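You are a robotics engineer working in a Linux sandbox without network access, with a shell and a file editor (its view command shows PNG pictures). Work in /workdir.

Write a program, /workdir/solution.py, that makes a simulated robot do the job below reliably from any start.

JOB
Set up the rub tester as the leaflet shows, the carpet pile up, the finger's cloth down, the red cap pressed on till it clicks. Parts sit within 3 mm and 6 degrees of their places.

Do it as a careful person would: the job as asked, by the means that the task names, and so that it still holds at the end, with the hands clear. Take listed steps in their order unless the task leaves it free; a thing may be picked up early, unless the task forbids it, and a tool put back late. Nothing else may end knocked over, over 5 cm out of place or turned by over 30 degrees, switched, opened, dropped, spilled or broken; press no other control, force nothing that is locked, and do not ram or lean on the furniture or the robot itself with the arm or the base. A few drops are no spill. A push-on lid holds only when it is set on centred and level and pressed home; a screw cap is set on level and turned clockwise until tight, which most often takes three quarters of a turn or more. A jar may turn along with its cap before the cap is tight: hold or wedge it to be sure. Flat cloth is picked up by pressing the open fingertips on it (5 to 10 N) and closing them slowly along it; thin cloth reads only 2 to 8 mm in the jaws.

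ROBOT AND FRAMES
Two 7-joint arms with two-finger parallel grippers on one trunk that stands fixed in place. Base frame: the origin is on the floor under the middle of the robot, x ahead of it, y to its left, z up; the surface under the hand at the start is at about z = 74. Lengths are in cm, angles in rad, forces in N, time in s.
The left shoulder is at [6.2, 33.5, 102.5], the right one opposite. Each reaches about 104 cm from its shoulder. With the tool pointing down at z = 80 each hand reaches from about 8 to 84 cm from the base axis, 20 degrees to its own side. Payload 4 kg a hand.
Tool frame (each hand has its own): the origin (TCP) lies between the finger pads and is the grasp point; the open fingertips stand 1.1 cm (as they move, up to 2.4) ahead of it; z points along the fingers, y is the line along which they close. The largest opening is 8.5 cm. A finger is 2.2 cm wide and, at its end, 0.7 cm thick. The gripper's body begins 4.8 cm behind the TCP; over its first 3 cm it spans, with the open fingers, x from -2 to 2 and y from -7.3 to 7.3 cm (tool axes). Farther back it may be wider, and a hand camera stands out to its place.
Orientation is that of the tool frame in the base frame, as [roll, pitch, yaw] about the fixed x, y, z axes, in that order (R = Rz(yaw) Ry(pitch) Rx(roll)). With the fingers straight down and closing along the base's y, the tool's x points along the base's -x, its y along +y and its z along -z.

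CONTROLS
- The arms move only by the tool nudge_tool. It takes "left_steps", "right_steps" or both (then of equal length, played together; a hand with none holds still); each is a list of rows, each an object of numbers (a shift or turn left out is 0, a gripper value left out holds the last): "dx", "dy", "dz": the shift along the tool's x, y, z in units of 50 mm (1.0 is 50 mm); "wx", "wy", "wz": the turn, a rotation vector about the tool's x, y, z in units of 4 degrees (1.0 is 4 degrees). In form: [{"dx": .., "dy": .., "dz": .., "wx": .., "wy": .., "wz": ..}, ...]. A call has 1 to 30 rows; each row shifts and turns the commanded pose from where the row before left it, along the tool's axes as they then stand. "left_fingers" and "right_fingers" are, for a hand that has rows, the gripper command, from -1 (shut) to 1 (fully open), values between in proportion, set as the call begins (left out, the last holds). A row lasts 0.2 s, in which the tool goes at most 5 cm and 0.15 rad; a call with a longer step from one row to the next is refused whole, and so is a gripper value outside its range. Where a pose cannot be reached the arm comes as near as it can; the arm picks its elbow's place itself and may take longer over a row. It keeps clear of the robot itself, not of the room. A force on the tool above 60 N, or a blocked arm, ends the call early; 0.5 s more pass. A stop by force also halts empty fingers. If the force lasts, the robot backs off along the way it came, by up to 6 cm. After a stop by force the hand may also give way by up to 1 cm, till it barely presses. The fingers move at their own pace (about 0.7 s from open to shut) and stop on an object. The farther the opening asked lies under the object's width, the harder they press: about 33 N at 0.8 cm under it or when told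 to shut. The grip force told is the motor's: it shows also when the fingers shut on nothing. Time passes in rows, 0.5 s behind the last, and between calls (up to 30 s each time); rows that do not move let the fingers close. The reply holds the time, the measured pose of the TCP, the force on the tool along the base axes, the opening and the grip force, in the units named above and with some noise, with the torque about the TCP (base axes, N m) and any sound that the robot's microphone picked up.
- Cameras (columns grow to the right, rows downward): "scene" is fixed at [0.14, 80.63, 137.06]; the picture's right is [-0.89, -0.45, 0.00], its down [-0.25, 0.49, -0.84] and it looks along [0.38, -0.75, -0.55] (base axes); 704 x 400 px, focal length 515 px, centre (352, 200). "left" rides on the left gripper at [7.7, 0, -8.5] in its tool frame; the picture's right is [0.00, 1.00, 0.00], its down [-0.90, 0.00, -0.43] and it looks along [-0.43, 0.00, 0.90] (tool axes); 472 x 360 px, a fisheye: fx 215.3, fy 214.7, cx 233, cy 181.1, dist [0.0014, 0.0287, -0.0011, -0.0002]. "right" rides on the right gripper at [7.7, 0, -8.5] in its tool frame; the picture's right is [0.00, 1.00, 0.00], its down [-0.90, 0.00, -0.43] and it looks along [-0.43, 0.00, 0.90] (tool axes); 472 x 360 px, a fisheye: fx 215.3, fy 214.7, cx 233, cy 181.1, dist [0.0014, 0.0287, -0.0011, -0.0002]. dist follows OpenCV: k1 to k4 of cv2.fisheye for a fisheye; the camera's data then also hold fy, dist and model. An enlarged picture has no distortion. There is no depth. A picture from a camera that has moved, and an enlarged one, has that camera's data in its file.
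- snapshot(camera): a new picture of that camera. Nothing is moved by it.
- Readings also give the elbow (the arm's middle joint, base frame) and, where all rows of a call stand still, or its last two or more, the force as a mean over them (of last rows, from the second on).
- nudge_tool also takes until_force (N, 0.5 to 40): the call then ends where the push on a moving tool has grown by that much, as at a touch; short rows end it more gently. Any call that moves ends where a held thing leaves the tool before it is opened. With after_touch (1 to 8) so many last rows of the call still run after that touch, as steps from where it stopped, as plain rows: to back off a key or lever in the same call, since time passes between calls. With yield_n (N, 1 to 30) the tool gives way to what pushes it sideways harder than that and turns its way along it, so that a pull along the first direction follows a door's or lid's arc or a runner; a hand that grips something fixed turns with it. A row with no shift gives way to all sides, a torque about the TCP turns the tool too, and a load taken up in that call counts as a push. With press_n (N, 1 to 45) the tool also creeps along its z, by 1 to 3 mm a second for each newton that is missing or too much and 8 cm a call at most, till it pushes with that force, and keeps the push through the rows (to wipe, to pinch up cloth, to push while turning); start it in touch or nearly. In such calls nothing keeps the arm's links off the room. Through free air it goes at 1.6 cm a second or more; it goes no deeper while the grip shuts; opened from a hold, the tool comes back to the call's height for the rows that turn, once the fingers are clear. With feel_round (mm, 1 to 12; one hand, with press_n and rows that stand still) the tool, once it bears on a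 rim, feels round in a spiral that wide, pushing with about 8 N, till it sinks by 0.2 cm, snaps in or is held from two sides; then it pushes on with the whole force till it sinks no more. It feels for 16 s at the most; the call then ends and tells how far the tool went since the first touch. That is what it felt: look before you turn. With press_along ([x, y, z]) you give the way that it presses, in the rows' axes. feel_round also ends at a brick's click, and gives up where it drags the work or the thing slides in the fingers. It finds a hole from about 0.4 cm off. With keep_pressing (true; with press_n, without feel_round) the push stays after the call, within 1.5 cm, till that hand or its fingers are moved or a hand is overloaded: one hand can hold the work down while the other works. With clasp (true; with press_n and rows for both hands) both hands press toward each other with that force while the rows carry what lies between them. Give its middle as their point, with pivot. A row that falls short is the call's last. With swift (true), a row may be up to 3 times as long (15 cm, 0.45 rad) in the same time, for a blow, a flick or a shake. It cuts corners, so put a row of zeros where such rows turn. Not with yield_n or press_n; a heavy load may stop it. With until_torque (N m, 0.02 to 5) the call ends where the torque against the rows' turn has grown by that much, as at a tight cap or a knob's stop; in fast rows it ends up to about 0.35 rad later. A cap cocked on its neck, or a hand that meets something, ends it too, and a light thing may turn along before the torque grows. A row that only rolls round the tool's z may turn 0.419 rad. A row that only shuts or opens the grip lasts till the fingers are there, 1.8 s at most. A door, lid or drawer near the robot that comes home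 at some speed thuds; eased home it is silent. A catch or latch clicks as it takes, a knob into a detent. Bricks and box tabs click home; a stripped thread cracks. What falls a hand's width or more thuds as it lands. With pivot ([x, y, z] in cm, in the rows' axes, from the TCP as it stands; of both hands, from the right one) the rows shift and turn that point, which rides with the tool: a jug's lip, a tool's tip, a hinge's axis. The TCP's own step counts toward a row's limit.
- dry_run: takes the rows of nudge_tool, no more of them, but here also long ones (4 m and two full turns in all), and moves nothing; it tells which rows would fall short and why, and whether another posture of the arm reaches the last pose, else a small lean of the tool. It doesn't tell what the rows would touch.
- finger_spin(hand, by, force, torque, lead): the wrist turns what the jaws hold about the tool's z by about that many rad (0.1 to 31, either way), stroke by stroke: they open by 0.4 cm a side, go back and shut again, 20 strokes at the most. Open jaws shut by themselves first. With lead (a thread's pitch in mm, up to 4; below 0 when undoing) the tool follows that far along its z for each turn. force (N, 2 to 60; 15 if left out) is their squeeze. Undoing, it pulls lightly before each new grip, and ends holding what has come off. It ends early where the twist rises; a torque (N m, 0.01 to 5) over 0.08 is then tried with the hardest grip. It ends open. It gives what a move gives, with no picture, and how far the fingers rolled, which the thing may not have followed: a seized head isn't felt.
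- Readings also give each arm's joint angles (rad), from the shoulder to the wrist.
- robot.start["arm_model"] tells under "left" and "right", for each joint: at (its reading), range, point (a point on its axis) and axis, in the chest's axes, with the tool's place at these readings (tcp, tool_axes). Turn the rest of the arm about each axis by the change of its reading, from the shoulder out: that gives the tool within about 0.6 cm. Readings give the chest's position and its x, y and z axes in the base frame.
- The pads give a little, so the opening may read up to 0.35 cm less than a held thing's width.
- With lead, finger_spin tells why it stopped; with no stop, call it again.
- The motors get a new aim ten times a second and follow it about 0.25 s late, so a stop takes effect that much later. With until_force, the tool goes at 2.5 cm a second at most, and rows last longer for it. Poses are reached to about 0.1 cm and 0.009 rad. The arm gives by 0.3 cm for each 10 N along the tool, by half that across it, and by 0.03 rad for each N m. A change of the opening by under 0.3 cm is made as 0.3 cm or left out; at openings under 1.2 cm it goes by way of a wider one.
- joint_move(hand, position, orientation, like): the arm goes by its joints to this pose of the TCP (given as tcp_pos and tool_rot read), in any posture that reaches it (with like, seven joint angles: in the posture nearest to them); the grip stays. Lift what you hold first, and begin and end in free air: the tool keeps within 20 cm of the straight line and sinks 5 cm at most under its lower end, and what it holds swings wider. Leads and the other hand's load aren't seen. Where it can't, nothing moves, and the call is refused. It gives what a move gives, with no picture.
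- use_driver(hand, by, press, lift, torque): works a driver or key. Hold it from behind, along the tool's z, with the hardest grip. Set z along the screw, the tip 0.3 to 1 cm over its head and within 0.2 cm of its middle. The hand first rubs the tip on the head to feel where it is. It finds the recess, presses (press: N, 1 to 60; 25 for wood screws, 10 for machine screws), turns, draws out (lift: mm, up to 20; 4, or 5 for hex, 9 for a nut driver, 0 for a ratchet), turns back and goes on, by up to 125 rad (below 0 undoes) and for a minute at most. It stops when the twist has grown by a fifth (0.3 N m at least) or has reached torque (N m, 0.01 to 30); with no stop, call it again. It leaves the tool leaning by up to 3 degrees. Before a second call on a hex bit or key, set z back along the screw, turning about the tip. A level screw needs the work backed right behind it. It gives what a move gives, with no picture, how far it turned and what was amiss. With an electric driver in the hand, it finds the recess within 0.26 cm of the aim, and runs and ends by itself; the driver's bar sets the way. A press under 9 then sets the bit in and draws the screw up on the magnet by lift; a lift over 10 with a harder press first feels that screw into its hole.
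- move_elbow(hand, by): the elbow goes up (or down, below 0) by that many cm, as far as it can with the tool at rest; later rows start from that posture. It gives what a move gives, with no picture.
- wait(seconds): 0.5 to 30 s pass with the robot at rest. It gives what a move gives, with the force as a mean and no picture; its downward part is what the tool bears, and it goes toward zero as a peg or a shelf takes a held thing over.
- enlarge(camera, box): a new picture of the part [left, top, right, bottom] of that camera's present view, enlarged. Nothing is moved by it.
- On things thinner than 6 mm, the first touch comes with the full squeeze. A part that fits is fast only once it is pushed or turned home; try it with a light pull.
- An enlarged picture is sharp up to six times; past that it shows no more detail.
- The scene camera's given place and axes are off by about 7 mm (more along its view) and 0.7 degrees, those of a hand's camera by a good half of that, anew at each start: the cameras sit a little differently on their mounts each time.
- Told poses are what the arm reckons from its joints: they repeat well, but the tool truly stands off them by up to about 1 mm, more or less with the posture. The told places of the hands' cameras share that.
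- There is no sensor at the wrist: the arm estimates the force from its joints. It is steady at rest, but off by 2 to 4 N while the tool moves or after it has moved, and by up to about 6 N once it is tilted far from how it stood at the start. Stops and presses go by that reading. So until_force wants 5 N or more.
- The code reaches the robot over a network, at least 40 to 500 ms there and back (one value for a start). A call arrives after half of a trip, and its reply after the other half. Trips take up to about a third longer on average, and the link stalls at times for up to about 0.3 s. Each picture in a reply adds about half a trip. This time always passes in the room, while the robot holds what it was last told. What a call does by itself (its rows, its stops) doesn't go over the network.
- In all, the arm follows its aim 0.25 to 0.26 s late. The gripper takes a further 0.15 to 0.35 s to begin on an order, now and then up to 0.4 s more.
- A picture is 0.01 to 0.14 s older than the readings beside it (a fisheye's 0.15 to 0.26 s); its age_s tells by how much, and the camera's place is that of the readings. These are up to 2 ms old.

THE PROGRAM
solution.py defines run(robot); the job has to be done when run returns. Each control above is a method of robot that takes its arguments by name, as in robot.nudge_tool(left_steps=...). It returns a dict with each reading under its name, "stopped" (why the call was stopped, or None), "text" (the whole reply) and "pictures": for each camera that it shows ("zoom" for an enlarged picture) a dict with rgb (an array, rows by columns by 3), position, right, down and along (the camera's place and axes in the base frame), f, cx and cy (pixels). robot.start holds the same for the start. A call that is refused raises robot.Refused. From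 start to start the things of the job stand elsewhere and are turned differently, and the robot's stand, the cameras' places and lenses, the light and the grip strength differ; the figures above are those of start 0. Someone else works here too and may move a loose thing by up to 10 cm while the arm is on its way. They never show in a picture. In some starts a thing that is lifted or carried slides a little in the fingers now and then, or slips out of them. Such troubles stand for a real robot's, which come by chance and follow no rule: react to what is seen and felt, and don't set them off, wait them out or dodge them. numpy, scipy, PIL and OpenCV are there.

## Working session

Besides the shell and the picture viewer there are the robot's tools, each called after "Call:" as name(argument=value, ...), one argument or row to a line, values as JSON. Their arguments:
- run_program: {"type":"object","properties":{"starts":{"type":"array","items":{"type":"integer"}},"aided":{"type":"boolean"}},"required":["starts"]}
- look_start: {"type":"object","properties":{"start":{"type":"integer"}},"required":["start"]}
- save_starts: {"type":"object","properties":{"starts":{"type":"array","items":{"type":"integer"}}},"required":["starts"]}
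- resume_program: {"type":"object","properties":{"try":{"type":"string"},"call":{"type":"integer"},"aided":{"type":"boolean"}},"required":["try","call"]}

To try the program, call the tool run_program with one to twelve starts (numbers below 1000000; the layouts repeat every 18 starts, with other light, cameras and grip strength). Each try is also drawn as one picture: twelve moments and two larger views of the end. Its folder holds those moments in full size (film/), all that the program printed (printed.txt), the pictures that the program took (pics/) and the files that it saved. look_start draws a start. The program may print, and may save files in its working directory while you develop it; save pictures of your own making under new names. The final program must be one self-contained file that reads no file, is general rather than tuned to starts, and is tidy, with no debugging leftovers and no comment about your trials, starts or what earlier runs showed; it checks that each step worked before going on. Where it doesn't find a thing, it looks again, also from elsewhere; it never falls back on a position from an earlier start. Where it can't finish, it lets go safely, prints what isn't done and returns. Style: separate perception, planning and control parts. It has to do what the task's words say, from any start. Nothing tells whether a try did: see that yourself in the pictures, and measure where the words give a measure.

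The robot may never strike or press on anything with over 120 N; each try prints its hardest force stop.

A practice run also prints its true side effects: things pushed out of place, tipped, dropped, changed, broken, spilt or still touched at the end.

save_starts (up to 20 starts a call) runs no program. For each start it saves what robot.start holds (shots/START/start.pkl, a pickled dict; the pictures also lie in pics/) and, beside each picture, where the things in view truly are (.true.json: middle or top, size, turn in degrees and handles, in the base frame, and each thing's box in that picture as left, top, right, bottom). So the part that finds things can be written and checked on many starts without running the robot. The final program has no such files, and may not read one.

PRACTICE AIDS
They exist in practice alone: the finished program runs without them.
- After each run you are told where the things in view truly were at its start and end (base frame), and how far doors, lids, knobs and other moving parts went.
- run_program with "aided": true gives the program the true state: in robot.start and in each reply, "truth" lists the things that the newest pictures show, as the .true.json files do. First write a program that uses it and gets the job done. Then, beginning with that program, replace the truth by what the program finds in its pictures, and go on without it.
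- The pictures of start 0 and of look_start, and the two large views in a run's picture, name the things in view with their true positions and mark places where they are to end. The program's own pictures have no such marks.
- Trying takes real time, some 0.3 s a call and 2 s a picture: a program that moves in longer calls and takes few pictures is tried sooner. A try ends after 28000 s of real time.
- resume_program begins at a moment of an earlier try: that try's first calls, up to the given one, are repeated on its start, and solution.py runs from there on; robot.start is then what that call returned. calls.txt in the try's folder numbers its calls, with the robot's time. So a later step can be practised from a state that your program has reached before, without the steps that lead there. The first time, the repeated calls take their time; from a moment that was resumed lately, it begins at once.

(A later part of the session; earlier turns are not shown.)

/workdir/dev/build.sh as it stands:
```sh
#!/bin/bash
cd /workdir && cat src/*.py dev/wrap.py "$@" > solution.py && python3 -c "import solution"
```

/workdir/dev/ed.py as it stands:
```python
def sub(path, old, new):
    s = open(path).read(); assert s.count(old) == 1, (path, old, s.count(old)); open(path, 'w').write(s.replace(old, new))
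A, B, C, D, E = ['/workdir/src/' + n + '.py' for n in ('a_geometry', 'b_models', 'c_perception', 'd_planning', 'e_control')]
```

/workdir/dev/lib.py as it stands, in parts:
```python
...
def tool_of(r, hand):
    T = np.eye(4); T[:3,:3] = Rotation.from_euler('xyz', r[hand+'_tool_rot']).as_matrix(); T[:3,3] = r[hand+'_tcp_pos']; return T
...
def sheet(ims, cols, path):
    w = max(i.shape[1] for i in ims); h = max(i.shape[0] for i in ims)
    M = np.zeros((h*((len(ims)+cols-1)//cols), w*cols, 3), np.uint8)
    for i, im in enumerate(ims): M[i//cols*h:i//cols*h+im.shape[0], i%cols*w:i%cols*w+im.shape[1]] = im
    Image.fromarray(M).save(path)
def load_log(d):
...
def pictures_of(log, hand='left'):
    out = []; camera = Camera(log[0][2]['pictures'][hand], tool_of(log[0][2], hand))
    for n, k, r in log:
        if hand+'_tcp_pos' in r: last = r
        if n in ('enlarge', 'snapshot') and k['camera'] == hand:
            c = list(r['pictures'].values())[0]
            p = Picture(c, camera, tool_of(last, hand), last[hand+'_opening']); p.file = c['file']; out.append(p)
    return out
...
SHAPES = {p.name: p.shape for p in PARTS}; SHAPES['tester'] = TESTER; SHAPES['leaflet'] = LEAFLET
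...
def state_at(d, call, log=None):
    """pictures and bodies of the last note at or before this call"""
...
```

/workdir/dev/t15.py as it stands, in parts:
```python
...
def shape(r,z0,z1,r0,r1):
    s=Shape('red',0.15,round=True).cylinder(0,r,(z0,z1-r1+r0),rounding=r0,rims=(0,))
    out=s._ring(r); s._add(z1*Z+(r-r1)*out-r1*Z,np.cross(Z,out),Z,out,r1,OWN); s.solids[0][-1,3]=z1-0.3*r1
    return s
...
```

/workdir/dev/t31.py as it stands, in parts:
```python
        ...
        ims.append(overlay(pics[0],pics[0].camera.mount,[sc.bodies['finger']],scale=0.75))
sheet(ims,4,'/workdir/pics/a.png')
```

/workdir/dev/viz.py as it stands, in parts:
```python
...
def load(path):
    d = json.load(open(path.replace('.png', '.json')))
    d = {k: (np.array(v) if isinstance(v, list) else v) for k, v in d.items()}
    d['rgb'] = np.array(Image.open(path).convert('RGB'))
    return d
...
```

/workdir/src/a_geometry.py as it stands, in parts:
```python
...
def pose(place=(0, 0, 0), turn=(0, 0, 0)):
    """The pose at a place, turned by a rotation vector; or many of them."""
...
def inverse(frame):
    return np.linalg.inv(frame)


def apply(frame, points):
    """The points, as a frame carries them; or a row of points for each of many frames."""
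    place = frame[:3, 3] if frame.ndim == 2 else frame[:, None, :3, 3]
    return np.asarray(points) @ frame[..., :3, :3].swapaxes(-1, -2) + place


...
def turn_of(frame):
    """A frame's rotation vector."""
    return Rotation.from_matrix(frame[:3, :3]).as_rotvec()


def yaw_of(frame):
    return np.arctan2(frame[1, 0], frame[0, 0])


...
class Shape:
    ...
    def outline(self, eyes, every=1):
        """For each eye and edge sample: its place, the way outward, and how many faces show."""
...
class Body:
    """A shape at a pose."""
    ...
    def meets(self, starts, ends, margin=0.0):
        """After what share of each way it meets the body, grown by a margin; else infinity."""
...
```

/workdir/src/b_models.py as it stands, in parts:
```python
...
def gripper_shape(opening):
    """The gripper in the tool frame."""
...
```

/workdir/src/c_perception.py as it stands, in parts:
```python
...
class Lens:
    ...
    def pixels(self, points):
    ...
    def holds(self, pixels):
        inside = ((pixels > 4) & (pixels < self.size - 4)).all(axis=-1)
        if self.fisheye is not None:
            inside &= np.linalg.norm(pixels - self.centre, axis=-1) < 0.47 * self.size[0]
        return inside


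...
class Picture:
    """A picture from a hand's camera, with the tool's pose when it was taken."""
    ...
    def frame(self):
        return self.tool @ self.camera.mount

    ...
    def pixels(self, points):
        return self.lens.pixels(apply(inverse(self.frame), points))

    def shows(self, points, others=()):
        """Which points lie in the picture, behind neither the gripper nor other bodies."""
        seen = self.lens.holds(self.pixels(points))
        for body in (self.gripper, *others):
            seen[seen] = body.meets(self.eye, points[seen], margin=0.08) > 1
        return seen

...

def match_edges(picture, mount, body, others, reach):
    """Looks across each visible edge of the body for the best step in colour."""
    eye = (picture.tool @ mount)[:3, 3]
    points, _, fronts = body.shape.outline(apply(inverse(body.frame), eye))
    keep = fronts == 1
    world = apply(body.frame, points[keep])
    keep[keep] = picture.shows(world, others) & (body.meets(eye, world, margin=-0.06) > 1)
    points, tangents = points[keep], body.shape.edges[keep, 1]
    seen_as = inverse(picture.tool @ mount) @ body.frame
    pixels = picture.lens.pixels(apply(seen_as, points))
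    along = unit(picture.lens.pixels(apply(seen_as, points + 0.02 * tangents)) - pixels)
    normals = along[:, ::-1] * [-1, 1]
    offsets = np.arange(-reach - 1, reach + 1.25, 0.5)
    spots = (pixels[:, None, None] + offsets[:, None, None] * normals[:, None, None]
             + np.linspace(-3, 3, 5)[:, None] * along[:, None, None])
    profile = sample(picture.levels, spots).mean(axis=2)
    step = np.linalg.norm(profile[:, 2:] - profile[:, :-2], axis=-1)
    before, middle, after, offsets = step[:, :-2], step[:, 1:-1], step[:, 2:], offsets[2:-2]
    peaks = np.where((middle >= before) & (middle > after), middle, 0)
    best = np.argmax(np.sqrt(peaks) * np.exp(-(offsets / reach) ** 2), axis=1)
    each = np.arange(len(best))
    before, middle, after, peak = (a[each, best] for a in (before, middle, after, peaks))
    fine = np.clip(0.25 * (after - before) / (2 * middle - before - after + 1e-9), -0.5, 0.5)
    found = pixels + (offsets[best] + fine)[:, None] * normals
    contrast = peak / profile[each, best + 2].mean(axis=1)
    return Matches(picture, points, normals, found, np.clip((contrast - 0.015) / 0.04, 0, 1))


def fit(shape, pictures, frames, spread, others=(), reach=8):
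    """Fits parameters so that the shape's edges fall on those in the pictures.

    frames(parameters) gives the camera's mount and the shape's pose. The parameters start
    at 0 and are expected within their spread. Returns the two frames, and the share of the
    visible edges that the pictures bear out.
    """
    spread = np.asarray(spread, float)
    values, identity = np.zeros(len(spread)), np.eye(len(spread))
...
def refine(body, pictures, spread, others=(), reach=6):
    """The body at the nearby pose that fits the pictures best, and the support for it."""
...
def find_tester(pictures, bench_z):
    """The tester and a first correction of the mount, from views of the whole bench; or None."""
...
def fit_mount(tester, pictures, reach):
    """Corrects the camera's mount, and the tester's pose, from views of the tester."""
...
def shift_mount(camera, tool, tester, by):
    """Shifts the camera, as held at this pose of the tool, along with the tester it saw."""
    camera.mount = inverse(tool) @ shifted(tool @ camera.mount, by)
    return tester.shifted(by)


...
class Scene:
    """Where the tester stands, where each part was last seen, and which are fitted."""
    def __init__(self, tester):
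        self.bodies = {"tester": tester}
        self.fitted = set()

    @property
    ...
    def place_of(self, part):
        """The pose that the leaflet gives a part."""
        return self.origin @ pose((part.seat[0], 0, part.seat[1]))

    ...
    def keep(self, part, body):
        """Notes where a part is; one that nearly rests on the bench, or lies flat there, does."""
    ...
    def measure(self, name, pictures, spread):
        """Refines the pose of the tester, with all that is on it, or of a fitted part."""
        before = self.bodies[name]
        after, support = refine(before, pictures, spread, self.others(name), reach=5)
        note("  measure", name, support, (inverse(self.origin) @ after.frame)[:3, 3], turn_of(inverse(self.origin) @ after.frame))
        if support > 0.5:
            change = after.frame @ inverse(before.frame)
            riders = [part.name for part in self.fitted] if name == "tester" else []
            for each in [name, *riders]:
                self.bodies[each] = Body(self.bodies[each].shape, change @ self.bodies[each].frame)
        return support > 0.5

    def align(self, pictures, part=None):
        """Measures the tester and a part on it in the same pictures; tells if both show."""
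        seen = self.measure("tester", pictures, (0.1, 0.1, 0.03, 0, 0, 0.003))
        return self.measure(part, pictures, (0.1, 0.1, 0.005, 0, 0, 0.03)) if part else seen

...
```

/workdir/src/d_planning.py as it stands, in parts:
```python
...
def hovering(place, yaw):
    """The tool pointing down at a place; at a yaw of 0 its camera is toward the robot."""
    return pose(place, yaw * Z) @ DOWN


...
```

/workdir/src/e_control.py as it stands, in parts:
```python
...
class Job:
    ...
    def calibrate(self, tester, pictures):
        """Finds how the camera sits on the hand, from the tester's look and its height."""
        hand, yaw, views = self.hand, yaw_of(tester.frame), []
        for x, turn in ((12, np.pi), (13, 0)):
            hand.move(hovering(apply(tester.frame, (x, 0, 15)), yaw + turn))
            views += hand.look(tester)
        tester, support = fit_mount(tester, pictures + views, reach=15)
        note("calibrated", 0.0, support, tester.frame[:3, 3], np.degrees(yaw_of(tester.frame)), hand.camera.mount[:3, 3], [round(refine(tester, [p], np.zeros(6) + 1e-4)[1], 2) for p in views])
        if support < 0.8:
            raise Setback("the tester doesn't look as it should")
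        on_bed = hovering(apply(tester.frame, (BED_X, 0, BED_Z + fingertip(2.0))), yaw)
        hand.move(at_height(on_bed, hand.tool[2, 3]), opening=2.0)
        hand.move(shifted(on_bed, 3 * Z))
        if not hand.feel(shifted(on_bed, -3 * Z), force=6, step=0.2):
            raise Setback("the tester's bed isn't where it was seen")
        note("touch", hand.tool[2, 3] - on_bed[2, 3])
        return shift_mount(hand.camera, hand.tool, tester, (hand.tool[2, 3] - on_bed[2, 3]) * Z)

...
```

```bash
cd /workdir; dev/build.sh; cat dev/lib.py; cat > /tmp/q.py <<'EOF'
exec(open('/workdir/dev/lib.py').read())
d='/workdir/runs/027_start77'; log=load_log(d)
for c in (284,314):
    pics,bodies=state_at(d,c,log); p=pics[0]; body=bodies['tester']
    eye=p.eye; print('eye',apply(inverse(body.frame),eye), 'tool', apply(inverse(body.frame),p.tool[:3,3]))
    points,_,fronts=body.shape.outline(apply(inverse(body.frame),eye))
    sel=(abs(abs(points[:,1])-5.5)<0.3)&(points[:,2]>4.5)&(points[:,0]<0)&(abs(body.shape.edges[:,1,0])>0.9)
    w=apply(body.frame,points[sel])
    print(fronts[sel], p.lens.holds(p.pixels(w)).astype(int), np.isinf(p.gripper.meets(eye,w,0.08)).astype(int), np.isinf(body.meets(eye,w,-0.06)).astype(int))
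    print({n:int((b.meets(eye,w,0.08)<=1).sum()) for n,b in bodies.items()})
EOF
python3 /tmp/q.py
```

```text
import glob, pickle, json, sys, os
from PIL import Image
for f in sorted(glob.glob('/workdir/src/['+os.environ.get('SRC','a-e')+']*.py')):
    exec(compile(open(f).read(), f, 'exec'))
def tool_of(r, hand):
    T = np.eye(4); T[:3,:3] = Rotation.from_euler('xyz', r[hand+'_tool_rot']).as_matrix(); T[:3,3] = r[hand+'_tcp_pos']; return T
def cam_of(c):
    T = np.eye(4); A = np.stack([c['right'],c['down'],c['along']],1); T[:3,:3] = Rotation.from_matrix(A).as_matrix(); T[:3,3] = c['position']; return T
def overlay(pic, mount, bodies, others=(), scale=2, reach=3):
    im = np.clip(255*((pic.rgb if os.environ.get("RGB","1")=="1" else np.maximum(pic.levels-15,0))/255.)**0.7,0,255).astype(np.uint8)
    im = cv2.resize(im, None, fx=scale, fy=scale, interpolation=cv2.INTER_CUBIC)
    for b in bodies:
        m = match_edges(pic, mount, b, [o for o in list(others)+list(bodies) if o is not b], reach)
        if not len(m.points): continue
        seen = inverse(pic.tool@mount)@b.frame
        px = pic.lens.pixels(apply(seen, m.points)); ms = m.misses(mount, b.frame)
        for p, s, e in zip(px, m.strength, ms):
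            col = (0,255,0) if s > .5 and abs(e) < 2 else (255,0,255) if s > .5 else (0,160,255)
            cv2.circle(im, tuple(np.round((p*scale-.5)*16).astype(int)), 18, col, -1, cv2.LINE_AA, 4)
    return im
def sheet(ims, cols, path):
    w = max(i.shape[1] for i in ims); h = max(i.shape[0] for i in ims)
    M = np.zeros((h*((len(ims)+cols-1)//cols), w*cols, 3), np.uint8)
    for i, im in enumerate(ims): M[i//cols*h:i//cols*h+im.shape[0], i%cols*w:i%cols*w+im.shape[1]] = im
    Image.fromarray(M).save(path)
def load_log(d):
    log = pickle.load(open(d+'/log.pkl', 'rb'))
    fs = sorted(glob.glob(d+'/pics/*.png'), key=lambda f: int(os.path.basename(f).split('_')[0]))
    first = {f.split('_')[-1][:-4]: f for f in fs if os.path.basename(f).startswith('000')}
    rest = iter([f for f in fs if not os.path.basename(f).startswith('000')])
    for n, k, r in log:
        for c, p in r['pictures'].items():
            p['file'] = first[c] if n == 'start' else next(rest)
            p['rgb'] = np.array(Image.open(p['file']).convert('RGB'))
    return log
def pictures_of(log, hand='left'):
    out = []; camera = Camera(log[0][2]['pictures'][hand], tool_of(log[0][2], hand))
    for n, k, r in log:
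        if hand+'_tcp_pos' in r: last = r
        if n in ('enlarge', 'snapshot') and k['camera'] == hand:
            c = list(r['pictures'].values())[0]
            p = Picture(c, camera, tool_of(last, hand), last[hand+'_opening']); p.file = c['file']; out.append(p)
    return out
def truth(i):
    T = {}
    for c in ('scene', 'left', 'right'):
        for t in json.load(open(f'/workdir/shots/{i%18}/pics/000_{c}.true.json'))['things']:
            for n in [p.name for p in PARTS]:
                if n in t['name']: T[n] = pose(t['centre'][:2]+[74.0], np.radians(t['yaw'])*Z)
    return T
SHAPES = {p.name: p.shape for p in PARTS}; SHAPES['tester'] = TESTER; SHAPES['leaflet'] = LEAFLET
_GONE = []
def note(*a): pass
def state_at(d, call, log=None):
    """pictures and bodies of the last note at or before this call"""
    log = log or load_log(d)
    f = [f for f in pickle.load(open(d+'/fits.pkl', 'rb')) if f['call'] <= call][-1]
    side = log[f['pics'][0][0]][1]['camera']
    camera = Camera(log[0][2]['pictures'][side], tool_of(log[0][2], side)); camera.mount = f['mount']; camera.bench_tint = f['tint']
    pics = [Picture(list(log[i][2]['pictures'].values())[0], camera, tool, op) for i, tool, op in f['pics']]
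    return pics, {n: Body(SHAPES[n], fr) for n, fr in f['bodies'].items() if n in SHAPES}

def scene_at(d, call, log=None):
    d = d if d.startswith('/') else '/workdir/runs/' + d
    log = log or load_log(d)
    pics, bodies = state_at(d, call, log)
    sc = Scene(bodies['tester']); sc.bodies.update(bodies)
    if 'leaflet' not in bodies:
        f = [f for f in pickle.load(open(d+'/fits.pkl','rb')) if f['what'].startswith('locate')][0]
        sc.bodies['leaflet'] = find_leaflet(bodies['tester'], state_at(d, f['call'], log)[0])
    for p in PARTS:
        if sc.is_in_place(p): sc.fitted.add(p)
    st = log[0][2]
    return sc, Reach(np.add(st["chest position"], st["arm_model"]["left"]["point"][1])), pics
def describe(m, scene):
    o = inverse(scene.origin)
    if isinstance(m, Slide): return f'{"DRAG" if m.presses else "PUSH"} at {np.round(apply(o, m.touch[:3,3]),1)} way {np.round(o[:3,:3] @ m.way,1)}'
    lean = [round(np.degrees(np.arccos(min(1, -(e @ m.grasp)[2,2])))) for e in (m.start, m.target)]
    return f"{'seat' if m.seats else 'REST'+str(np.round(apply(o @ m.target, m.part.shape.centre),0)) + ' up %s' % np.round((o @ m.target)[:3,2],1)} grip {m.part.grips.index(m.grip)} at {np.round(m.grasp[:3,3],1)} lean {lean} open {m.opening:.1f}"
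PART = {p.name: p for p in PARTS}
eye [-9.60289363  0.11020133 22.17754486] tool [-2.09335122  0.05044868 13.38451826]
[1 1 1 1 1 1 1 1 1 1 1 1 1 1 1 1 1 1 1 1 1 1 1 1] [1 1 1 1 1 1 1 1 1 1 1 1 1 1 1 1 1 1 1 1 1 1 1 1] [1 1 1 1 1 1 1 1 1 1 1 1 1 1 1 1 1 1 1 1 1 1 1 1] [0 0 0 0 0 0 0 0 0 0 0 0 0 0 0 0 0 0 0 0 0 0 0 0]
{'tester': 24, 'leaflet': 0, 'arm': 0, 'cap': 0, 'weight': 0, 'carpet': 0, 'frame': 0, 'block': 0, 'finger': 0}
eye [-10.24833538  -0.07389146  25.01187926] tool [-2.89801875 -0.16119222 16.08555089]
[1 1 1 1 1 1 1 1 1 1 1 1 1 1 1 1 1 1 1 1 1 1 1 1] [1 1 1 1 1 1 1 1 1 1 1 1 1 1 1 1 1 1 1 1 1 1 1 1] [1 1 1 1 1 1 1 1 1 1 1 1 1 1 1 1 1 1 1 1 1 1 1 1] [1 1 1 1 1 1 1 1 1 1 1 1 1 1 1 1 1 1 1 1 1 1 1 1]
{'tester': 24, 'leaflet': 0, 'arm': 0, 'cap': 0, 'weight': 0, 'carpet': 0, 'frame': 0, 'block': 0, 'finger': 0}
```

```bash
cd /workdir; cat > dev/t40.py <<'EOF'
# old and new self-occlusion margin, tester fits anchored at the calibrated pose
exec(open('/workdir/dev/lib.py').read())
import collections
src=open('/workdir/src/c_perception.py').read()
a=src.index('def match_edges'); b=src.index('def fit(')
def use(margin): exec(src[a:b].replace('margin=-0.06', f'margin={margin}'), globals())
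rows=collections.defaultdict(list)
for d in sys.argv[1:]:
    d='/workdir/runs/'+d; log=load_log(d); F=pickle.load(open(d+'/fits.pkl','rb'))
    allp=pictures_of(log); first=F[0]['call']
    n=sum(1 for i,(nm,k,r) in enumerate(log[:first+1]) if nm=='enlarge')
    T0=F[0]['bodies']['tester']; true=np.array([round((T0[0,3]-3.5)/5)*5+3.5, round((T0[1,3]-2)/5)*5+2.05])
    m0=allp[0].camera.mount.copy()
    for margin in (-0.06,-0.1):
        use(margin); cam=allp[0].camera; cam.mount=m0.copy()
        t=find_tester(allp[:12],74.0); t,sup=fit_mount(t,allp[:n],15)
        dz=T0[2,3]-t.frame[2,3]
        tool=hovering((0,0,0),yaw_of(t.frame)); t=shift_mount(cam,tool,t,dz*Z)
        rows[margin,'calibrated'].append(np.r_[t.frame[:2,3]-true,sup/10,0]); part=None; seen=set()
        for f in F:
            w=f['what'].split()
            if w[:1]==['plan']: part=w[1]
            if w[:1]==['held']: st='held'
            if w[:1]==['centred']: st='fitted'
            if w==['measure','tester'] and part and f['call'] not in seen and (part,st,2) not in seen:
                seen.add(f['call']); seen.add((part,st,2))
                pics=[Picture(list(log[i][2]['pictures'].values())[0],cam,tl,op) for i,tl,op in f['pics']]
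                others=[Body(SHAPES[k],fr) for k,fr in f['bodies'].items() if k!='tester']
                b2,s=refine(t,pics,(0.1,0.1,0.03,0,0,0.003),others,reach=5)
                rows[margin,part+' '+st].append(np.r_[b2.frame[:2,3]-true,s/10,np.linalg.norm((b2.frame-t.frame)[:3,3])])
for k,v in sorted(rows.items(),key=lambda kv:(kv[0][1],kv[0][0])):
    v=np.array(v)*10; print(f'{k[1]:14s}{k[0]:6} n={len(v)} mean',v.mean(0).round(2),'sd',v.std(0)[:2].round(1),'max',np.abs(v).max(0)[[0,1,3]].round(1),'minsup',v[:,2].min().round(2))
EOF
(python3 dev/t40.py 027_start77 027_start71 027_start73 027_start75 027_start76 027_start79 > /tmp/o1 2>&1 &); python3 dev/t40.py 023_start64 023_start65 023_start66 023_start67 023_start68 023_start69 > /tmp/o2 2>&1; sleep 20; cat /tmp/o1; echo; cat /tmp/o2
```

```text
arm fitted      -0.1 n=6 mean [ 0.15 -0.06  0.98  0.38] sd [0.6 0.7] max [1.1 1.1 0.5] minsup 0.97
arm fitted     -0.06 n=6 mean [ 0.14 -0.14  0.99  0.36] sd [0.5 0.6] max [1.1 1.1 0.5] minsup 0.97
arm held        -0.1 n=6 mean [ 0.1  -0.03  0.97  0.41] sd [0.7 0.7] max [1.2 1.1 0.6] minsup 0.93
arm held       -0.06 n=6 mean [ 0.07 -0.06  0.95  0.36] sd [0.7 0.6] max [1.2 1.  0.7] minsup 0.93
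block fitted    -0.1 n=6 mean [ 0.01 -0.27  0.9   0.43] sd [0.5 0.6] max [0.9 1.3 0.6] minsup 0.89
block fitted   -0.06 n=6 mean [ 0.01 -0.29  0.9   0.42] sd [0.5 0.6] max [0.9 1.4 0.6] minsup 0.88
block held      -0.1 n=6 mean [ 0.15 -0.4   0.82  0.46] sd [0.6 0.5] max [1.3 1.4 0.8] minsup 0.77
block held     -0.06 n=6 mean [ 0.18 -0.39  0.77  0.43] sd [0.6 0.5] max [1.2 1.4 0.8] minsup 0.7
calibrated      -0.1 n=6 mean [ 0.1  -0.13  0.95  0.  ] sd [0.4 0.7] max [0.9 1.5 0. ] minsup 0.94
calibrated     -0.06 n=6 mean [ 0.1  -0.13  0.95  0.  ] sd [0.4 0.7] max [0.9 1.5 0. ] minsup 0.94
cap fitted      -0.1 n=6 mean [ 0.06 -0.23  0.9   0.4 ] sd [0.6 0.7] max [1.2 1.4 0.6] minsup 0.86
cap fitted     -0.06 n=6 mean [ 0.07 -0.05  0.89  0.41] sd [0.6 0.6] max [1.2 1.2 0.7] minsup 0.84
cap held        -0.1 n=6 mean [ 0.07 -0.44  0.84  0.43] sd [0.6 0.5] max [1.2 1.5 1. ] minsup 0.75
cap held       -0.06 n=6 mean [0.06 0.09 0.79 0.47] sd [0.6 1. ] max [1.2 2.1 1.5] minsup 0.73
carpet fitted   -0.1 n=6 mean [ 0.29 -0.22  0.95  0.27] sd [0.5 0.8] max [1.2 1.6 0.5] minsup 0.91
carpet fitted  -0.06 n=6 mean [ 0.29 -0.24  0.94  0.3 ] sd [0.5 0.8] max [1.2 1.6 0.5] minsup 0.89
carpet held     -0.1 n=6 mean [ 0.13 -0.32  0.92  0.4 ] sd [0.5 0.5] max [1.1 1.2 0.7] minsup 0.88
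carpet held    -0.06 n=6 mean [ 0.11 -0.29  0.88  0.37] sd [0.5 0.5] max [1.  1.2 0.7] minsup 0.81
finger fitted   -0.1 n=6 mean [ 0.13 -0.04  0.94  0.32] sd [0.6 0.8] max [1.2 1.6 0.4] minsup 0.92
finger fitted  -0.06 n=6 mean [ 0.12 -0.12  0.93  0.32] sd [0.6 0.8] max [1.2 1.6 0.4] minsup 0.91
finger held     -0.1 n=6 mean [ 0.02 -0.06  0.98  0.35] sd [0.6 0.6] max [1.2 1.2 0.7] minsup 0.94
finger held    -0.06 n=6 mean [ 0.01 -0.15  0.97  0.36] sd [0.6 0.6] max [1.2 1.2 0.6] minsup 0.93
frame fitted    -0.1 n=6 mean [ 0.25 -0.11  0.94  0.3 ] sd [0.5 0.7] max [1.1 1.2 0.4] minsup 0.91
frame fitted   -0.06 n=6 mean [ 0.26 -0.14  0.93  0.29] sd [0.5 0.7] max [1.1 1.3 0.4] minsup 0.9
frame held      -0.1 n=6 mean [ 0.05 -0.25  0.95  0.39] sd [0.5 0.6] max [1.  1.1 0.7] minsup 0.93
frame held     -0.06 n=6 mean [ 0.08 -0.24  0.89  0.31] sd [0.5 0.6] max [1.1 1.2 0.6] minsup 0.85
weight fitted   -0.1 n=6 mean [0.14 0.03 0.94 0.36] sd [0.7 0.8] max [1.4 1.3 0.5] minsup 0.9
weight fitted  -0.06 n=6 mean [ 0.13 -0.05  0.93  0.33] sd [0.7 0.7] max [1.4 1.3 0.5] minsup 0.91
weight held     -0.1 n=6 mean [ 0.15 -0.06  0.98  0.4 ] sd [0.6 0.5] max [1.1 0.9 0.8] minsup 0.94
weight held    -0.06 n=6 mean [ 0.14 -0.14  0.97  0.42] sd [0.6 0.5] max [1.2 1.  0.7] minsup 0.93

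arm fitted      -0.1 n=6 mean [-0.17 -0.44  0.95  0.3 ] sd [0.2 0.3] max [0.4 1.  0.5] minsup 0.91
arm fitted     -0.06 n=6 mean [-0.13 -0.44  0.94  0.36] sd [0.2 0.3] max [0.3 1.  0.5] minsup 0.89
arm held        -0.1 n=6 mean [-0.22 -0.33  0.96  0.33] sd [0.2 0.3] max [0.4 0.9 0.5] minsup 0.93
arm held       -0.06 n=6 mean [-0.15 -0.42  0.94  0.34] sd [0.2 0.2] max [0.5 0.7 0.7] minsup 0.89
block fitted    -0.1 n=6 mean [-0.07 -0.61  0.9   0.49] sd [0.1 0.3] max [0.3 0.9 0.7] minsup 0.87
block fitted   -0.06 n=6 mean [-0.06 -0.65  0.89  0.46] sd [0.1 0.3] max [0.3 1.1 0.7] minsup 0.85
block held      -0.1 n=6 mean [-0.16 -0.53  0.83  0.36] sd [0.1 0.3] max [0.3 0.9 0.6] minsup 0.81
block held     -0.06 n=6 mean [-0.06 -0.51  0.78  0.32] sd [0.1 0.3] max [0.2 0.9 0.6] minsup 0.74
calibrated      -0.1 n=6 mean [-0.11 -0.3   0.95  0.  ] sd [0.1 0.3] max [0.3 0.6 0. ] minsup 0.94
calibrated     -0.06 n=6 mean [-0.09 -0.3   0.95  0.  ] sd [0.1 0.3] max [0.2 0.6 0. ] minsup 0.93
cap fitted      -0.1 n=6 mean [-0.25 -0.45  0.91  0.35] sd [0.2 0.3] max [0.6 0.9 0.5] minsup 0.87
cap fitted     -0.06 n=6 mean [-0.22 -0.32  0.91  0.31] sd [0.2 0.3] max [0.5 0.7 0.5] minsup 0.86
cap held        -0.1 n=6 mean [-0.24 -0.58  0.86  0.4 ] sd [0.2 0.4] max [0.6 1.1 0.5] minsup 0.83
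cap held       -0.06 n=6 mean [-0.23 -0.41  0.81  0.26] sd [0.2 0.3] max [0.5 0.8 0.5] minsup 0.73
carpet fitted   -0.1 n=5 mean [-0.16 -0.44  0.95  0.31] sd [0.2 0.3] max [0.5 0.7 0.4] minsup 0.93
carpet fitted  -0.06 n=5 mean [-0.14 -0.45  0.95  0.32] sd [0.2 0.3] max [0.4 0.7 0.4] minsup 0.92
carpet held     -0.1 n=5 mean [-0.14 -0.48  0.91  0.41] sd [0.2 0.3] max [0.4 1.  0.6] minsup 0.88
carpet held    -0.06 n=5 mean [-0.21 -0.46  0.85  0.38] sd [0.2 0.3] max [0.5 1.  0.6] minsup 0.81
finger fitted   -0.1 n=6 mean [-0.19 -0.46  0.94  0.25] sd [0.3 0.2] max [0.6 0.7 0.5] minsup 0.92
finger fitted  -0.06 n=6 mean [-0.19 -0.52  0.93  0.3 ] sd [0.3 0.2] max [0.6 0.8 0.6] minsup 0.9
finger held     -0.1 n=6 mean [-0.11 -0.28  0.98  0.3 ] sd [0.2 0.3] max [0.3 0.7 0.4] minsup 0.96
finger held    -0.06 n=6 mean [-0.1  -0.37  0.98  0.3 ] sd [0.1 0.2] max [0.3 0.8 0.4] minsup 0.95
frame fitted    -0.1 n=5 mean [-0.22 -0.27  0.94  0.25] sd [0.1 0.2] max [0.4 0.5 0.4] minsup 0.93
frame fitted   -0.06 n=5 mean [-0.18 -0.31  0.94  0.26] sd [0.1 0.2] max [0.4 0.5 0.4] minsup 0.92
frame held      -0.1 n=5 mean [-0.3  -0.3   0.94  0.38] sd [0.1 0.2] max [0.5 0.5 0.6] minsup 0.93
frame held     -0.06 n=5 mean [-0.3  -0.37  0.86  0.33] sd [0.2 0.3] max [0.6 0.6 0.6] minsup 0.85
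weight fitted   -0.1 n=6 mean [-0.12 -0.26  0.94  0.35] sd [0.2 0.3] max [0.5 0.7 0.4] minsup 0.92
weight fitted  -0.06 n=6 mean [-0.12 -0.34  0.94  0.35] sd [0.2 0.3] max [0.5 0.8 0.4] minsup 0.91
weight held     -0.1 n=6 mean [-0.16 -0.34  0.97  0.35] sd [0.1 0.3] max [0.3 0.7 0.4] minsup 0.94
weight held    -0.06 n=6 mean [-0.16 -0.41  0.97  0.36] sd [0.1 0.3] max [0.3 0.7 0.5] minsup 0.94
```

```bash
cd /workdir; cat > /tmp/e.py <<'EOF'
exec(open('/workdir/dev/ed.py').read())
sub(C, '''    keep[keep] = picture.shows(world, others) & (body.meets(eye, world, margin=-0.06) > 1)
''', '''    rounded_from = 1 - body.shape.radii[keep] / np.linalg.norm(world - eye, axis=1)
    keep[keep] = picture.shows(world, others) & (body.meets(eye, world, -0.06) > rounded_from)
''')
sub(C, '''        self.bodies = {"tester": tester}
        self.fitted = set()
''', '''        self.calibrated = tester
        self.bodies = {"tester": tester}
        self.fitted = set()
''')
sub(C, '''        """Refines the pose of the tester, with all that is on it, or of a fitted part."""
        before = self.bodies[name]
        after, support = refine(before, pictures, spread, self.others(name), reach=5)
''', '''        """Refines the pose of the tester, with all that is on it, or of a fitted part.

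        The tester is fixed to the bench, so its fit always starts from its calibrated pose.
        """
        before = self.bodies[name]
        start = self.calibrated if name == "tester" else before
        after, support = refine(start, pictures, spread, self.others(name), reach=5)
''')
EOF
python3 /tmp/e.py
cat > dev/t41.py <<'EOF'
# supports of parts at their seats: fitted checks and final check
exec(open('/workdir/dev/lib.py').read())
for d in sys.argv[1:]:
    d='/workdir/runs/'+d; log=load_log(d); F=pickle.load(open(d+'/fits.pkl','rb'))
    T0=Body(TESTER,F[0]['bodies']['tester']); out=[]
    for f in F:
        w=f['what'].split()
        if w[:1]==['fitted'] and w[1] in('cap','finger','weight'):
            pics,bodies=state_at(d,f['call'],log)
            sc=Scene(T0); sc.bodies['leaflet']=bodies['leaflet']
            for p in PARTS[:[p.name for p in PARTS].index(w[1])+1]: sc.bodies[p.name]=Body(p.shape,sc.place_of(p)); sc.fitted.add(p)
            sc.align(pics); s=w[1][:3]+':'
            for p in (ARM,CAP):
                b,sup=refine(sc.bodies[p.name],pics,(0.1,0.1,0.005,0,0,0.02),sc.others(p.name),reach=5)
                n=sum(len(match_edges(q,q.camera.mount,b,sc.others(p.name),4).points) for q in pics)
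                fr,sup2=refine(sc.bodies[p.name],pics,(0.1,0.1,0.3,0.0,0.03*(p is ARM),0.02),sc.others(p.name),reach=14)
                l=inverse(sc.place_of(p))@fr.frame
                s+=f' {p.name} {sup:.2f}/{n} free {sup2:.2f} z{l[2,3]:.2f}'+(f' t{turn_of(l)[1]:.3f}' if p is ARM else '')
            out.append(s)
    print(d[-7:],'\n   '.join(out[:3]))
EOF
(python3 dev/t41.py 027_start77 027_start71 027_start73 027_start75 > /tmp/o1 2>&1 &);  python3 dev/t41.py 023_start64 023_start65 023_start66 023_start67; sleep 8; cat /tmp/o1
sed -i 's/for margin in (-0.06,-0.1):/for margin in (-0.06,):/' dev/t40.py;  python3 dev/t40.py 027_start77 027_start71 027_start73 027_start75 027_start76 027_start79 | grep -E "held|calib"
```

```text
start64 cap: arm 1.00/275 free 1.00 z0.05 t0.002 cap 1.00/51 free 1.00 z0.03
   fin: arm 1.00/221 free 1.00 z0.18 t0.003 cap 0.00/0 free 0.00 z0.00
   wei: arm 1.00/187 free 0.99 z0.26 t-0.028 cap 0.88/26 free 0.92 z0.01
start65 cap: arm 1.00/278 free 1.00 z0.07 t-0.000 cap 1.00/50 free 1.00 z-0.00
   fin: arm 1.00/220 free 0.99 z0.20 t0.004 cap 0.00/0 free 0.00 z0.00
   wei: arm 1.00/177 free 1.00 z0.21 t-0.000 cap 0.00/0 free 0.00 z0.00
start66 cap: arm 1.00/278 free 1.00 z0.01 t-0.001 cap 1.00/50 free 1.00 z0.01
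   fin: arm 1.00/220 free 1.00 z0.18 t0.004 cap 0.00/0 free 0.00 z0.00
   wei: arm 1.00/172 free 1.00 z0.22 t-0.005 cap 0.00/0 free 0.00 z0.00
start67 cap: arm 1.00/233 free 1.00 z0.13 t0.002 cap 1.00/51 free 1.00 z-0.01
   fin: arm 1.00/214 free 1.00 z0.28 t0.008 cap 0.00/0 free 0.00 z0.00
   wei: arm 1.00/172 free 1.00 z0.25 t0.003 cap 0.00/0 free 0.00 z0.00
start77 cap: arm 0.98/175 free 0.99 z0.13 t0.006 cap 1.00/50 free 1.00 z-0.02
   fin: arm 0.87/223 free 0.97 z0.35 t0.067 cap 0.00/0 free 0.00 z-0.00
   wei: arm 0.85/178 free 0.96 z0.40 t0.058 cap 0.00/0 free 0.00 z0.00
start71 cap: arm 1.00/212 free 1.00 z0.07 t0.007 cap 1.00/50 free 1.00 z0.06
   fin: arm 1.00/229 free 1.00 z0.24 t0.007 cap 0.00/0 free 0.00 z0.00
   wei: arm 1.00/176 free 1.00 z0.22 t0.005 cap 0.00/0 free 0.00 z0.00
start73 cap: arm 1.00/272 free 1.00 z0.07 t-0.002 cap 1.00/50 free 1.00 z0.01
   fin: arm 1.00/227 free 1.00 z0.18 t0.006 cap 0.00/0 free 0.00 z0.00
   wei: arm 1.00/175 free 1.00 z0.18 t0.002 cap 0.00/0 free 0.00 z0.00
start75 cap: arm 1.00/220 free 1.00 z0.07 t0.002 cap 1.00/50 free 1.00 z0.03
   fin: arm 1.00/229 free 1.00 z0.20 t0.004 cap 0.00/0 free 0.00 z0.00
   wei: arm 1.00/180 free 1.00 z0.22 t-0.006 cap 0.00/0 free 0.00 z0.00
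arm held       -0.06 n=6 mean [ 0.1  -0.06  0.97  0.4 ] sd [0.7 0.6] max [1.2 1.1 0.6] minsup 0.92
block held     -0.06 n=6 mean [ 0.15 -0.4   0.82  0.45] sd [0.6 0.5] max [1.3 1.4 0.8] minsup 0.77
calibrated     -0.06 n=6 mean [ 0.1  -0.13  0.95  0.  ] sd [0.4 0.7] max [0.9 1.5 0. ] minsup 0.94
cap held       -0.06 n=6 mean [ 0.07 -0.11  0.82  0.45] sd [0.6 1. ] max [1.2 1.8 1.1] minsup 0.65
carpet held    -0.06 n=6 mean [ 0.13 -0.32  0.92  0.39] sd [0.5 0.5] max [1.1 1.2 0.7] minsup 0.89
finger held    -0.06 n=6 mean [ 0.02 -0.05  0.98  0.35] sd [0.6 0.6] max [1.2 1.1 0.7] minsup 0.94
frame held     -0.06 n=6 mean [ 0.06 -0.24  0.95  0.38] sd [0.5 0.6] max [1.1 1.1 0.7] minsup 0.93
weight held    -0.06 n=6 mean [ 0.16 -0.05  0.98  0.4 ] sd [0.6 0.6] max [1.2 0.9 0.8] minsup 0.94
```

```bash
cd /workdir; python3 - <<'EOF'
import pickle,numpy as np
log=pickle.load(open('/workdir/runs/027_start77/log.pkl','rb'))
for i in range(314,344):
    n,k,r=log[i]
    print(i,n,len(k.get('left_steps',[])),{a:b for a,b in k.items() if 'steps' not in a and a not in('seconds','camera')}, r.get('left_tcp_pos',''), r.get('left_tool_rot',''), r.get('left_wrist_force',''), r.get('left_opening',''), r.get('stopped') and r['stopped'][:30] or '', r.get('heard',''))
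EOF
sed -n 115,123p runs/027_start77/notes.txt | cut -c1-200
cat > dev/raw.py <<'EOF'
exec(open('/workdir/dev/lib.py').read())
log=load_log('/workdir/runs/'+sys.argv[1]); ims=[]
for c in map(int,sys.argv[2:]):
    for p in log[c][2]['pictures'].values():
        im=np.clip(255*(p['rgb']/255.)**0.8,0,255).astype(np.uint8).copy(); cv2.putText(im,str(c),(5,20),0,0.7,(255,255,0),2); ims.append(im)
sheet(ims,int(os.environ.get('C',3)),'/workdir/pics/a.png')
EOF
python3 dev/raw.py 027_start77 314 319 320 325 342 343
```

```text
314 enlarge 0 {'box': [125, 119, 343, 337]}      
315 dry_run 7 {}      
316 nudge_tool 11 {'left_fingers': -0.10588235294117643} [58.06, 11.13, 88.28] [3.138, -0.005, 1.576] [-0.7, 0.7, 1.0] 3.76  
317 wait 0 {} [58.04, 11.11, 88.18] [3.14, -0.004, 1.576] [-0.2, -0.2, 0.3] 3.76  
318 wait 0 {} [58.04, 11.11, 88.18] [3.14, -0.004, 1.576] [-0.1, -0.4, 0.2] 3.76  
319 snapshot 0 {}      
320 enlarge 0 {'box': [178, 111, 288, 221]}      
321 dry_run 6 {}      
322 nudge_tool 2 {} [58.07, 11.1, 85.01] [3.14, -0.004, 1.576] [0.2, 0.9, 0.0] 3.76  
323 wait 0 {} [58.07, 11.11, 85.05] [3.14, -0.004, 1.576] [0.0, 0.8, -0.2] 3.76  
324 wait 0 {} [58.07, 11.11, 85.05] [3.14, -0.004, 1.576] [0.0, 0.9, -0.1] 3.76  
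325 enlarge 0 {'box': [178, 126, 288, 236]}      
326 nudge_tool 10 {'until_force': 8} [58.23, 11.12, 80.21] [-3.14, 0.003, 1.576] [0.3, 0.3, -0.1] 3.76  
327 wait 0 {} [58.25, 11.12, 80.24] [-3.141, 0.003, 1.576] [0.3, 0.3, -0.1] 3.76  
328 nudge_tool 1 {} [58.13, 11.14, 80.26] [-3.14, 0.003, 1.576] [2.3, -0.6, -1.2] 3.76  
329 wait 0 {} [58.09, 11.06, 80.25] [-3.14, 0.003, 1.576] [2.2, -1.3, -0.7] 3.76  
330 wait 0 {} [58.09, 11.06, 80.25] [-3.14, 0.003, 1.576] [2.3, -1.2, -0.7] 3.76  
331 nudge_tool 1 {} [58.13, 11.14, 80.28] [3.14, -0.004, 1.585] [0.6, -1.4, 0.3] 3.76  
332 wait 0 {} [58.13, 11.13, 80.28] [3.14, -0.004, 1.585] [0.7, -1.4, 0.3] 3.76  
333 nudge_tool 1 {} [58.14, 11.14, 80.29] [3.14, -0.004, 1.576] [1.9, -1.8, -1.1] 3.76  
334 wait 0 {} [58.13, 11.13, 80.28] [3.14, -0.004, 1.576] [1.9, -1.7, -1.1] 3.76  
335 nudge_tool 1 {} [58.24, 11.01, 80.31] [-3.142, 0.005, 1.576] [-0.6, 0.1, 0.5] 3.76  
336 nudge_tool 4 {'left_fingers': -0.8588235294117647} [58.16, 11.02, 80.31] [-3.142, 0.003, 1.576] [0.7, 0.1, 1.4] 1.56  
337 wait 0 {} [58.16, 11.02, 80.31] [-3.142, 0.003, 1.576] [0.7, 0.1, 1.3] 1.56  
338 nudge_tool 2 {} [58.16, 11.05, 81.83] [-3.142, 0.003, 1.576] [1.1, 0.0, -3.1] 1.56  
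339 nudge_tool 9 {} [68.36, 9.08, 89.32] [-3.138, 0.005, 1.567] [0.7, -3.1, -0.7] 1.56  
340 nudge_tool 1 {} [68.56, 9.1, 89.19] [3.14, -0.004, 1.576] [-0.1, -0.3, -1.6] 1.56  
341 wait 0 {} [68.56, 9.13, 89.21] [3.14, -0.004, 1.576] [-0.2, -0.3, -1.5] 1.56  
342 enlarge 0 {'box': [152, 0, 310, 158]}      
343 enlarge 0 {'box': [152, 120, 310, 278]}      
#315 plan finger seat grip 0 at [-0.   0.   6.4] lean [0, 0] open 3.8
#319 neighbours {wei 91/97/97 1.00}
#320    follow 0.93 18/26 or 0.92 18/26 0.00
#320 follow finger 0.93 18/26 0.03
#325    follow 0.93 18/26 or 0.93 18/26 0.00
#325 follow finger 0.93 18/26 0.01
#337 grip 1.56 [0.03 -0.07 0.03] [0.70 0.10 1.30]
#343    follow 0.98 12/20 or 0.46 -3/21 3.51
#343 held finger 0.98 12/20 [0.02 -0.00 0.08] [-0.004 -0.006 -0.000]
```

View /workdir/pics/a.png

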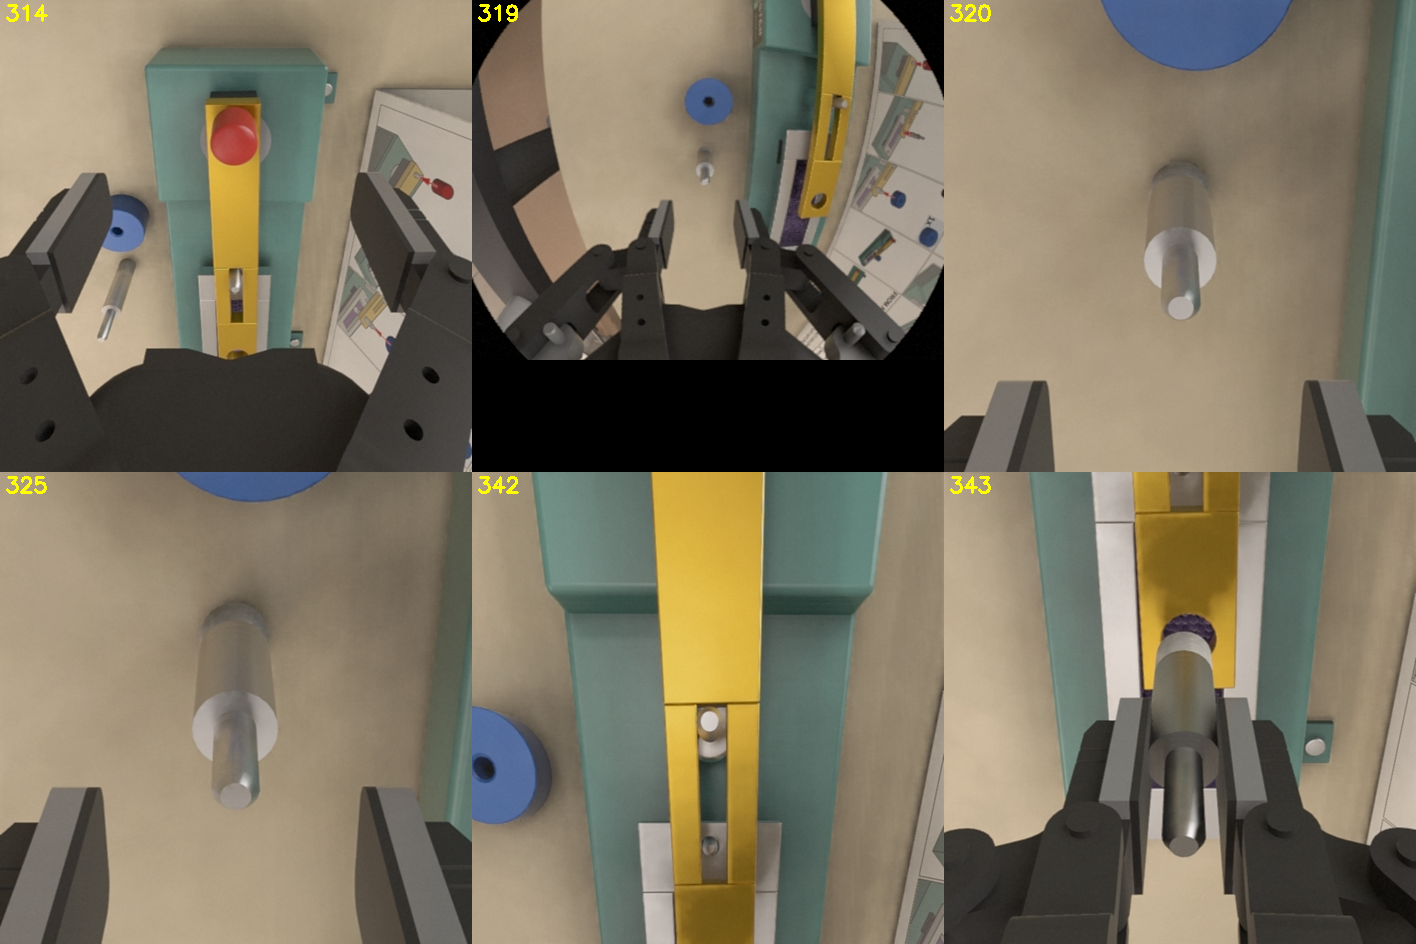

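```bash
cd /workdir; cat > /tmp/q.py <<'EOF'
exec(open('/workdir/dev/lib.py').read())
d='/workdir/runs/027_start77'; log=load_log(d); F=pickle.load(open(d+'/fits.pkl','rb'))
T0=Body(TESTER,F[0]['bodies']['tester']); pics,bodies=state_at(d,320,log); cam=pics[0].camera
sc=Scene(T0); sc.bodies['leaflet']=bodies['leaflet']
for p in PARTS[:5]: sc.bodies[p.name]=Body(p.shape,sc.place_of(p)); sc.fitted.add(p)
for cs,last in (((319,),318),((342,343),341)):
    ps=[Picture(list(log[c][2]['pictures'].values())[0],cam,tool_of(log[last][2],'left'),log[last][2]['left_opening']) for c in cs]
    for t in (0,0.07,0.14):
        start=Body(ARM.shape,sc.place_of(ARM)@pose((0,0,t*5),t*Y))
        fr,s=refine(start,ps,(0.1,0.1,0.3,0.0,0.05,0.02),sc.others('arm'),reach=6); l=inverse(sc.place_of(ARM))@fr.frame
        print(cs,t,round(s,2),l[:3,3].round(2),turn_of(l).round(3))
tool=tool_of(log[337][2],'left'); held=inverse(tool)@bodies['finger'].frame
for c in (338,339,340):
    for r in log[c][1]['left_steps']:
        tool=tool@pose(np.array([r['dx'],r['dy'],r['dz']])*5,np.radians(4*np.array([r['wx'],r['wy'],r['wz']])))
        f=Body(FINGER.shape,tool@held)
        print(c,tool[:3,3].round(1),'gripper-arm',round(Body(gripper_shape(1.6),tool).gap([sc.bodies['arm']],6),1),'finger-all',round(f.gap(sc.others('finger'),6),1))
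for i in (337,338,339,340): print(log[i][2]['clock'],log[i][2]['left_joint angles'],log[i][2]['left_elbow'])
EOF
python3 /tmp/q.py; ls runs/027_start77/film; sed -n 314,344p runs/027_start77/calls.txt | tr '\n' ';'
```

```text
(319,) 0 1.0 [-0.03 -0.    0.04] [0.    0.001 0.018]
(319,) 0.07 1.0 [-0.03 -0.03  0.09] [0.001 0.008 0.021]
(319,) 0.14 0.66 [-0.13  0.08  0.35] [0.003 0.137 0.045]
(342, 343) 0 0.93 [-0.02  0.07  0.21] [0.    0.003 0.017]
(342, 343) 0.07 0.93 [-0.03  0.07  0.24] [0.001 0.008 0.017]
(342, 343) 0.14 0.93 [-0.03  0.07  0.27] [0.001 0.013 0.017]
338 [58.2 11.  81.1] gripper-arm 3.9 finger-all 4.0
338 [58.2 11.  81.8] gripper-arm 4.1 finger-all 4.0
339 [59.  10.8 83.3] gripper-arm 4.1 finger-all 3.2
339 [59.9 10.7 84.8] gripper-arm 4.3 finger-all 2.3
339 [60.7 10.5 85.9] gripper-arm 4.0 finger-all 2.6
339 [61.6 10.3 87.1] gripper-arm 3.8 finger-all 3.2
339 [62.4 10.2 88.2] gripper-arm 4.2 finger-all 3.0
339 [63.3 10.  89.4] gripper-arm 5.4 finger-all 2.9
339 [65.   9.7 89.4] gripper-arm 5.4 finger-all 1.5
339 [66.7  9.4 89.4] gripper-arm 5.4 finger-all 1.5
339 [68.4  9.1 89.4] gripper-arm 5.4 finger-all 1.5
340 [68.5  9.1 89.2] gripper-arm 5.2 finger-all 1.3
639.4 [0.283, 0.864, -0.206, 1.368, 0.19, 0.929, -2.108] [36.79, 24.6, 129.91]
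641.1 [0.283, 0.841, -0.206, 1.356, 0.183, 0.962, -2.101] [36.2, 24.81, 130.61]
644.1 [0.309, 1.025, -0.18, 0.693, 0.15, 1.435, -1.991] [40.4, 22.6, 124.5]
645.4 [0.314, 1.028, -0.173, 0.686, 0.154, 1.436, -2.0] [40.4, 22.41, 124.31]
00_0s.png
01_56s.png
02_179s.png
03_277s.png
04_427s.png
05_654s.png
06_996s.png
07_1231s.png
08_1531s.png
09_1890s.png
10_2607s.png
11_2933s.png
314 599.2 s enlarge;315 601.2 s dry_run;316 604.8 s nudge_tool;317 606.4 s wait;318 608.1 s wait;319 608.8 s snapshot;320 609.9 s enlarge;321 611.1 s dry_run;322 612.7 s nudge_tool;323 614.4 s wait;324 616.0 s wait;325 616.7 s enlarge;326 620.6 s nudge_tool;327 622.4 s wait;328 624.0 s nudge_tool;329 625.7 s wait;330 627.5 s wait;331 628.9 s nudge_tool;332 630.6 s wait;333 632.0 s nudge_tool;334 633.7 s wait;335 635.0 s nudge_tool;336 637.7 s nudge_tool;337 639.4 s wait;338 641.1 s nudge_tool;339 644.1 s nudge_tool;340 645.4 s nudge_tool;341 647.2 s wait;342 647.9 s enlarge;343 648.9 s enlarge;344 651.3 s nudge_tool;
```

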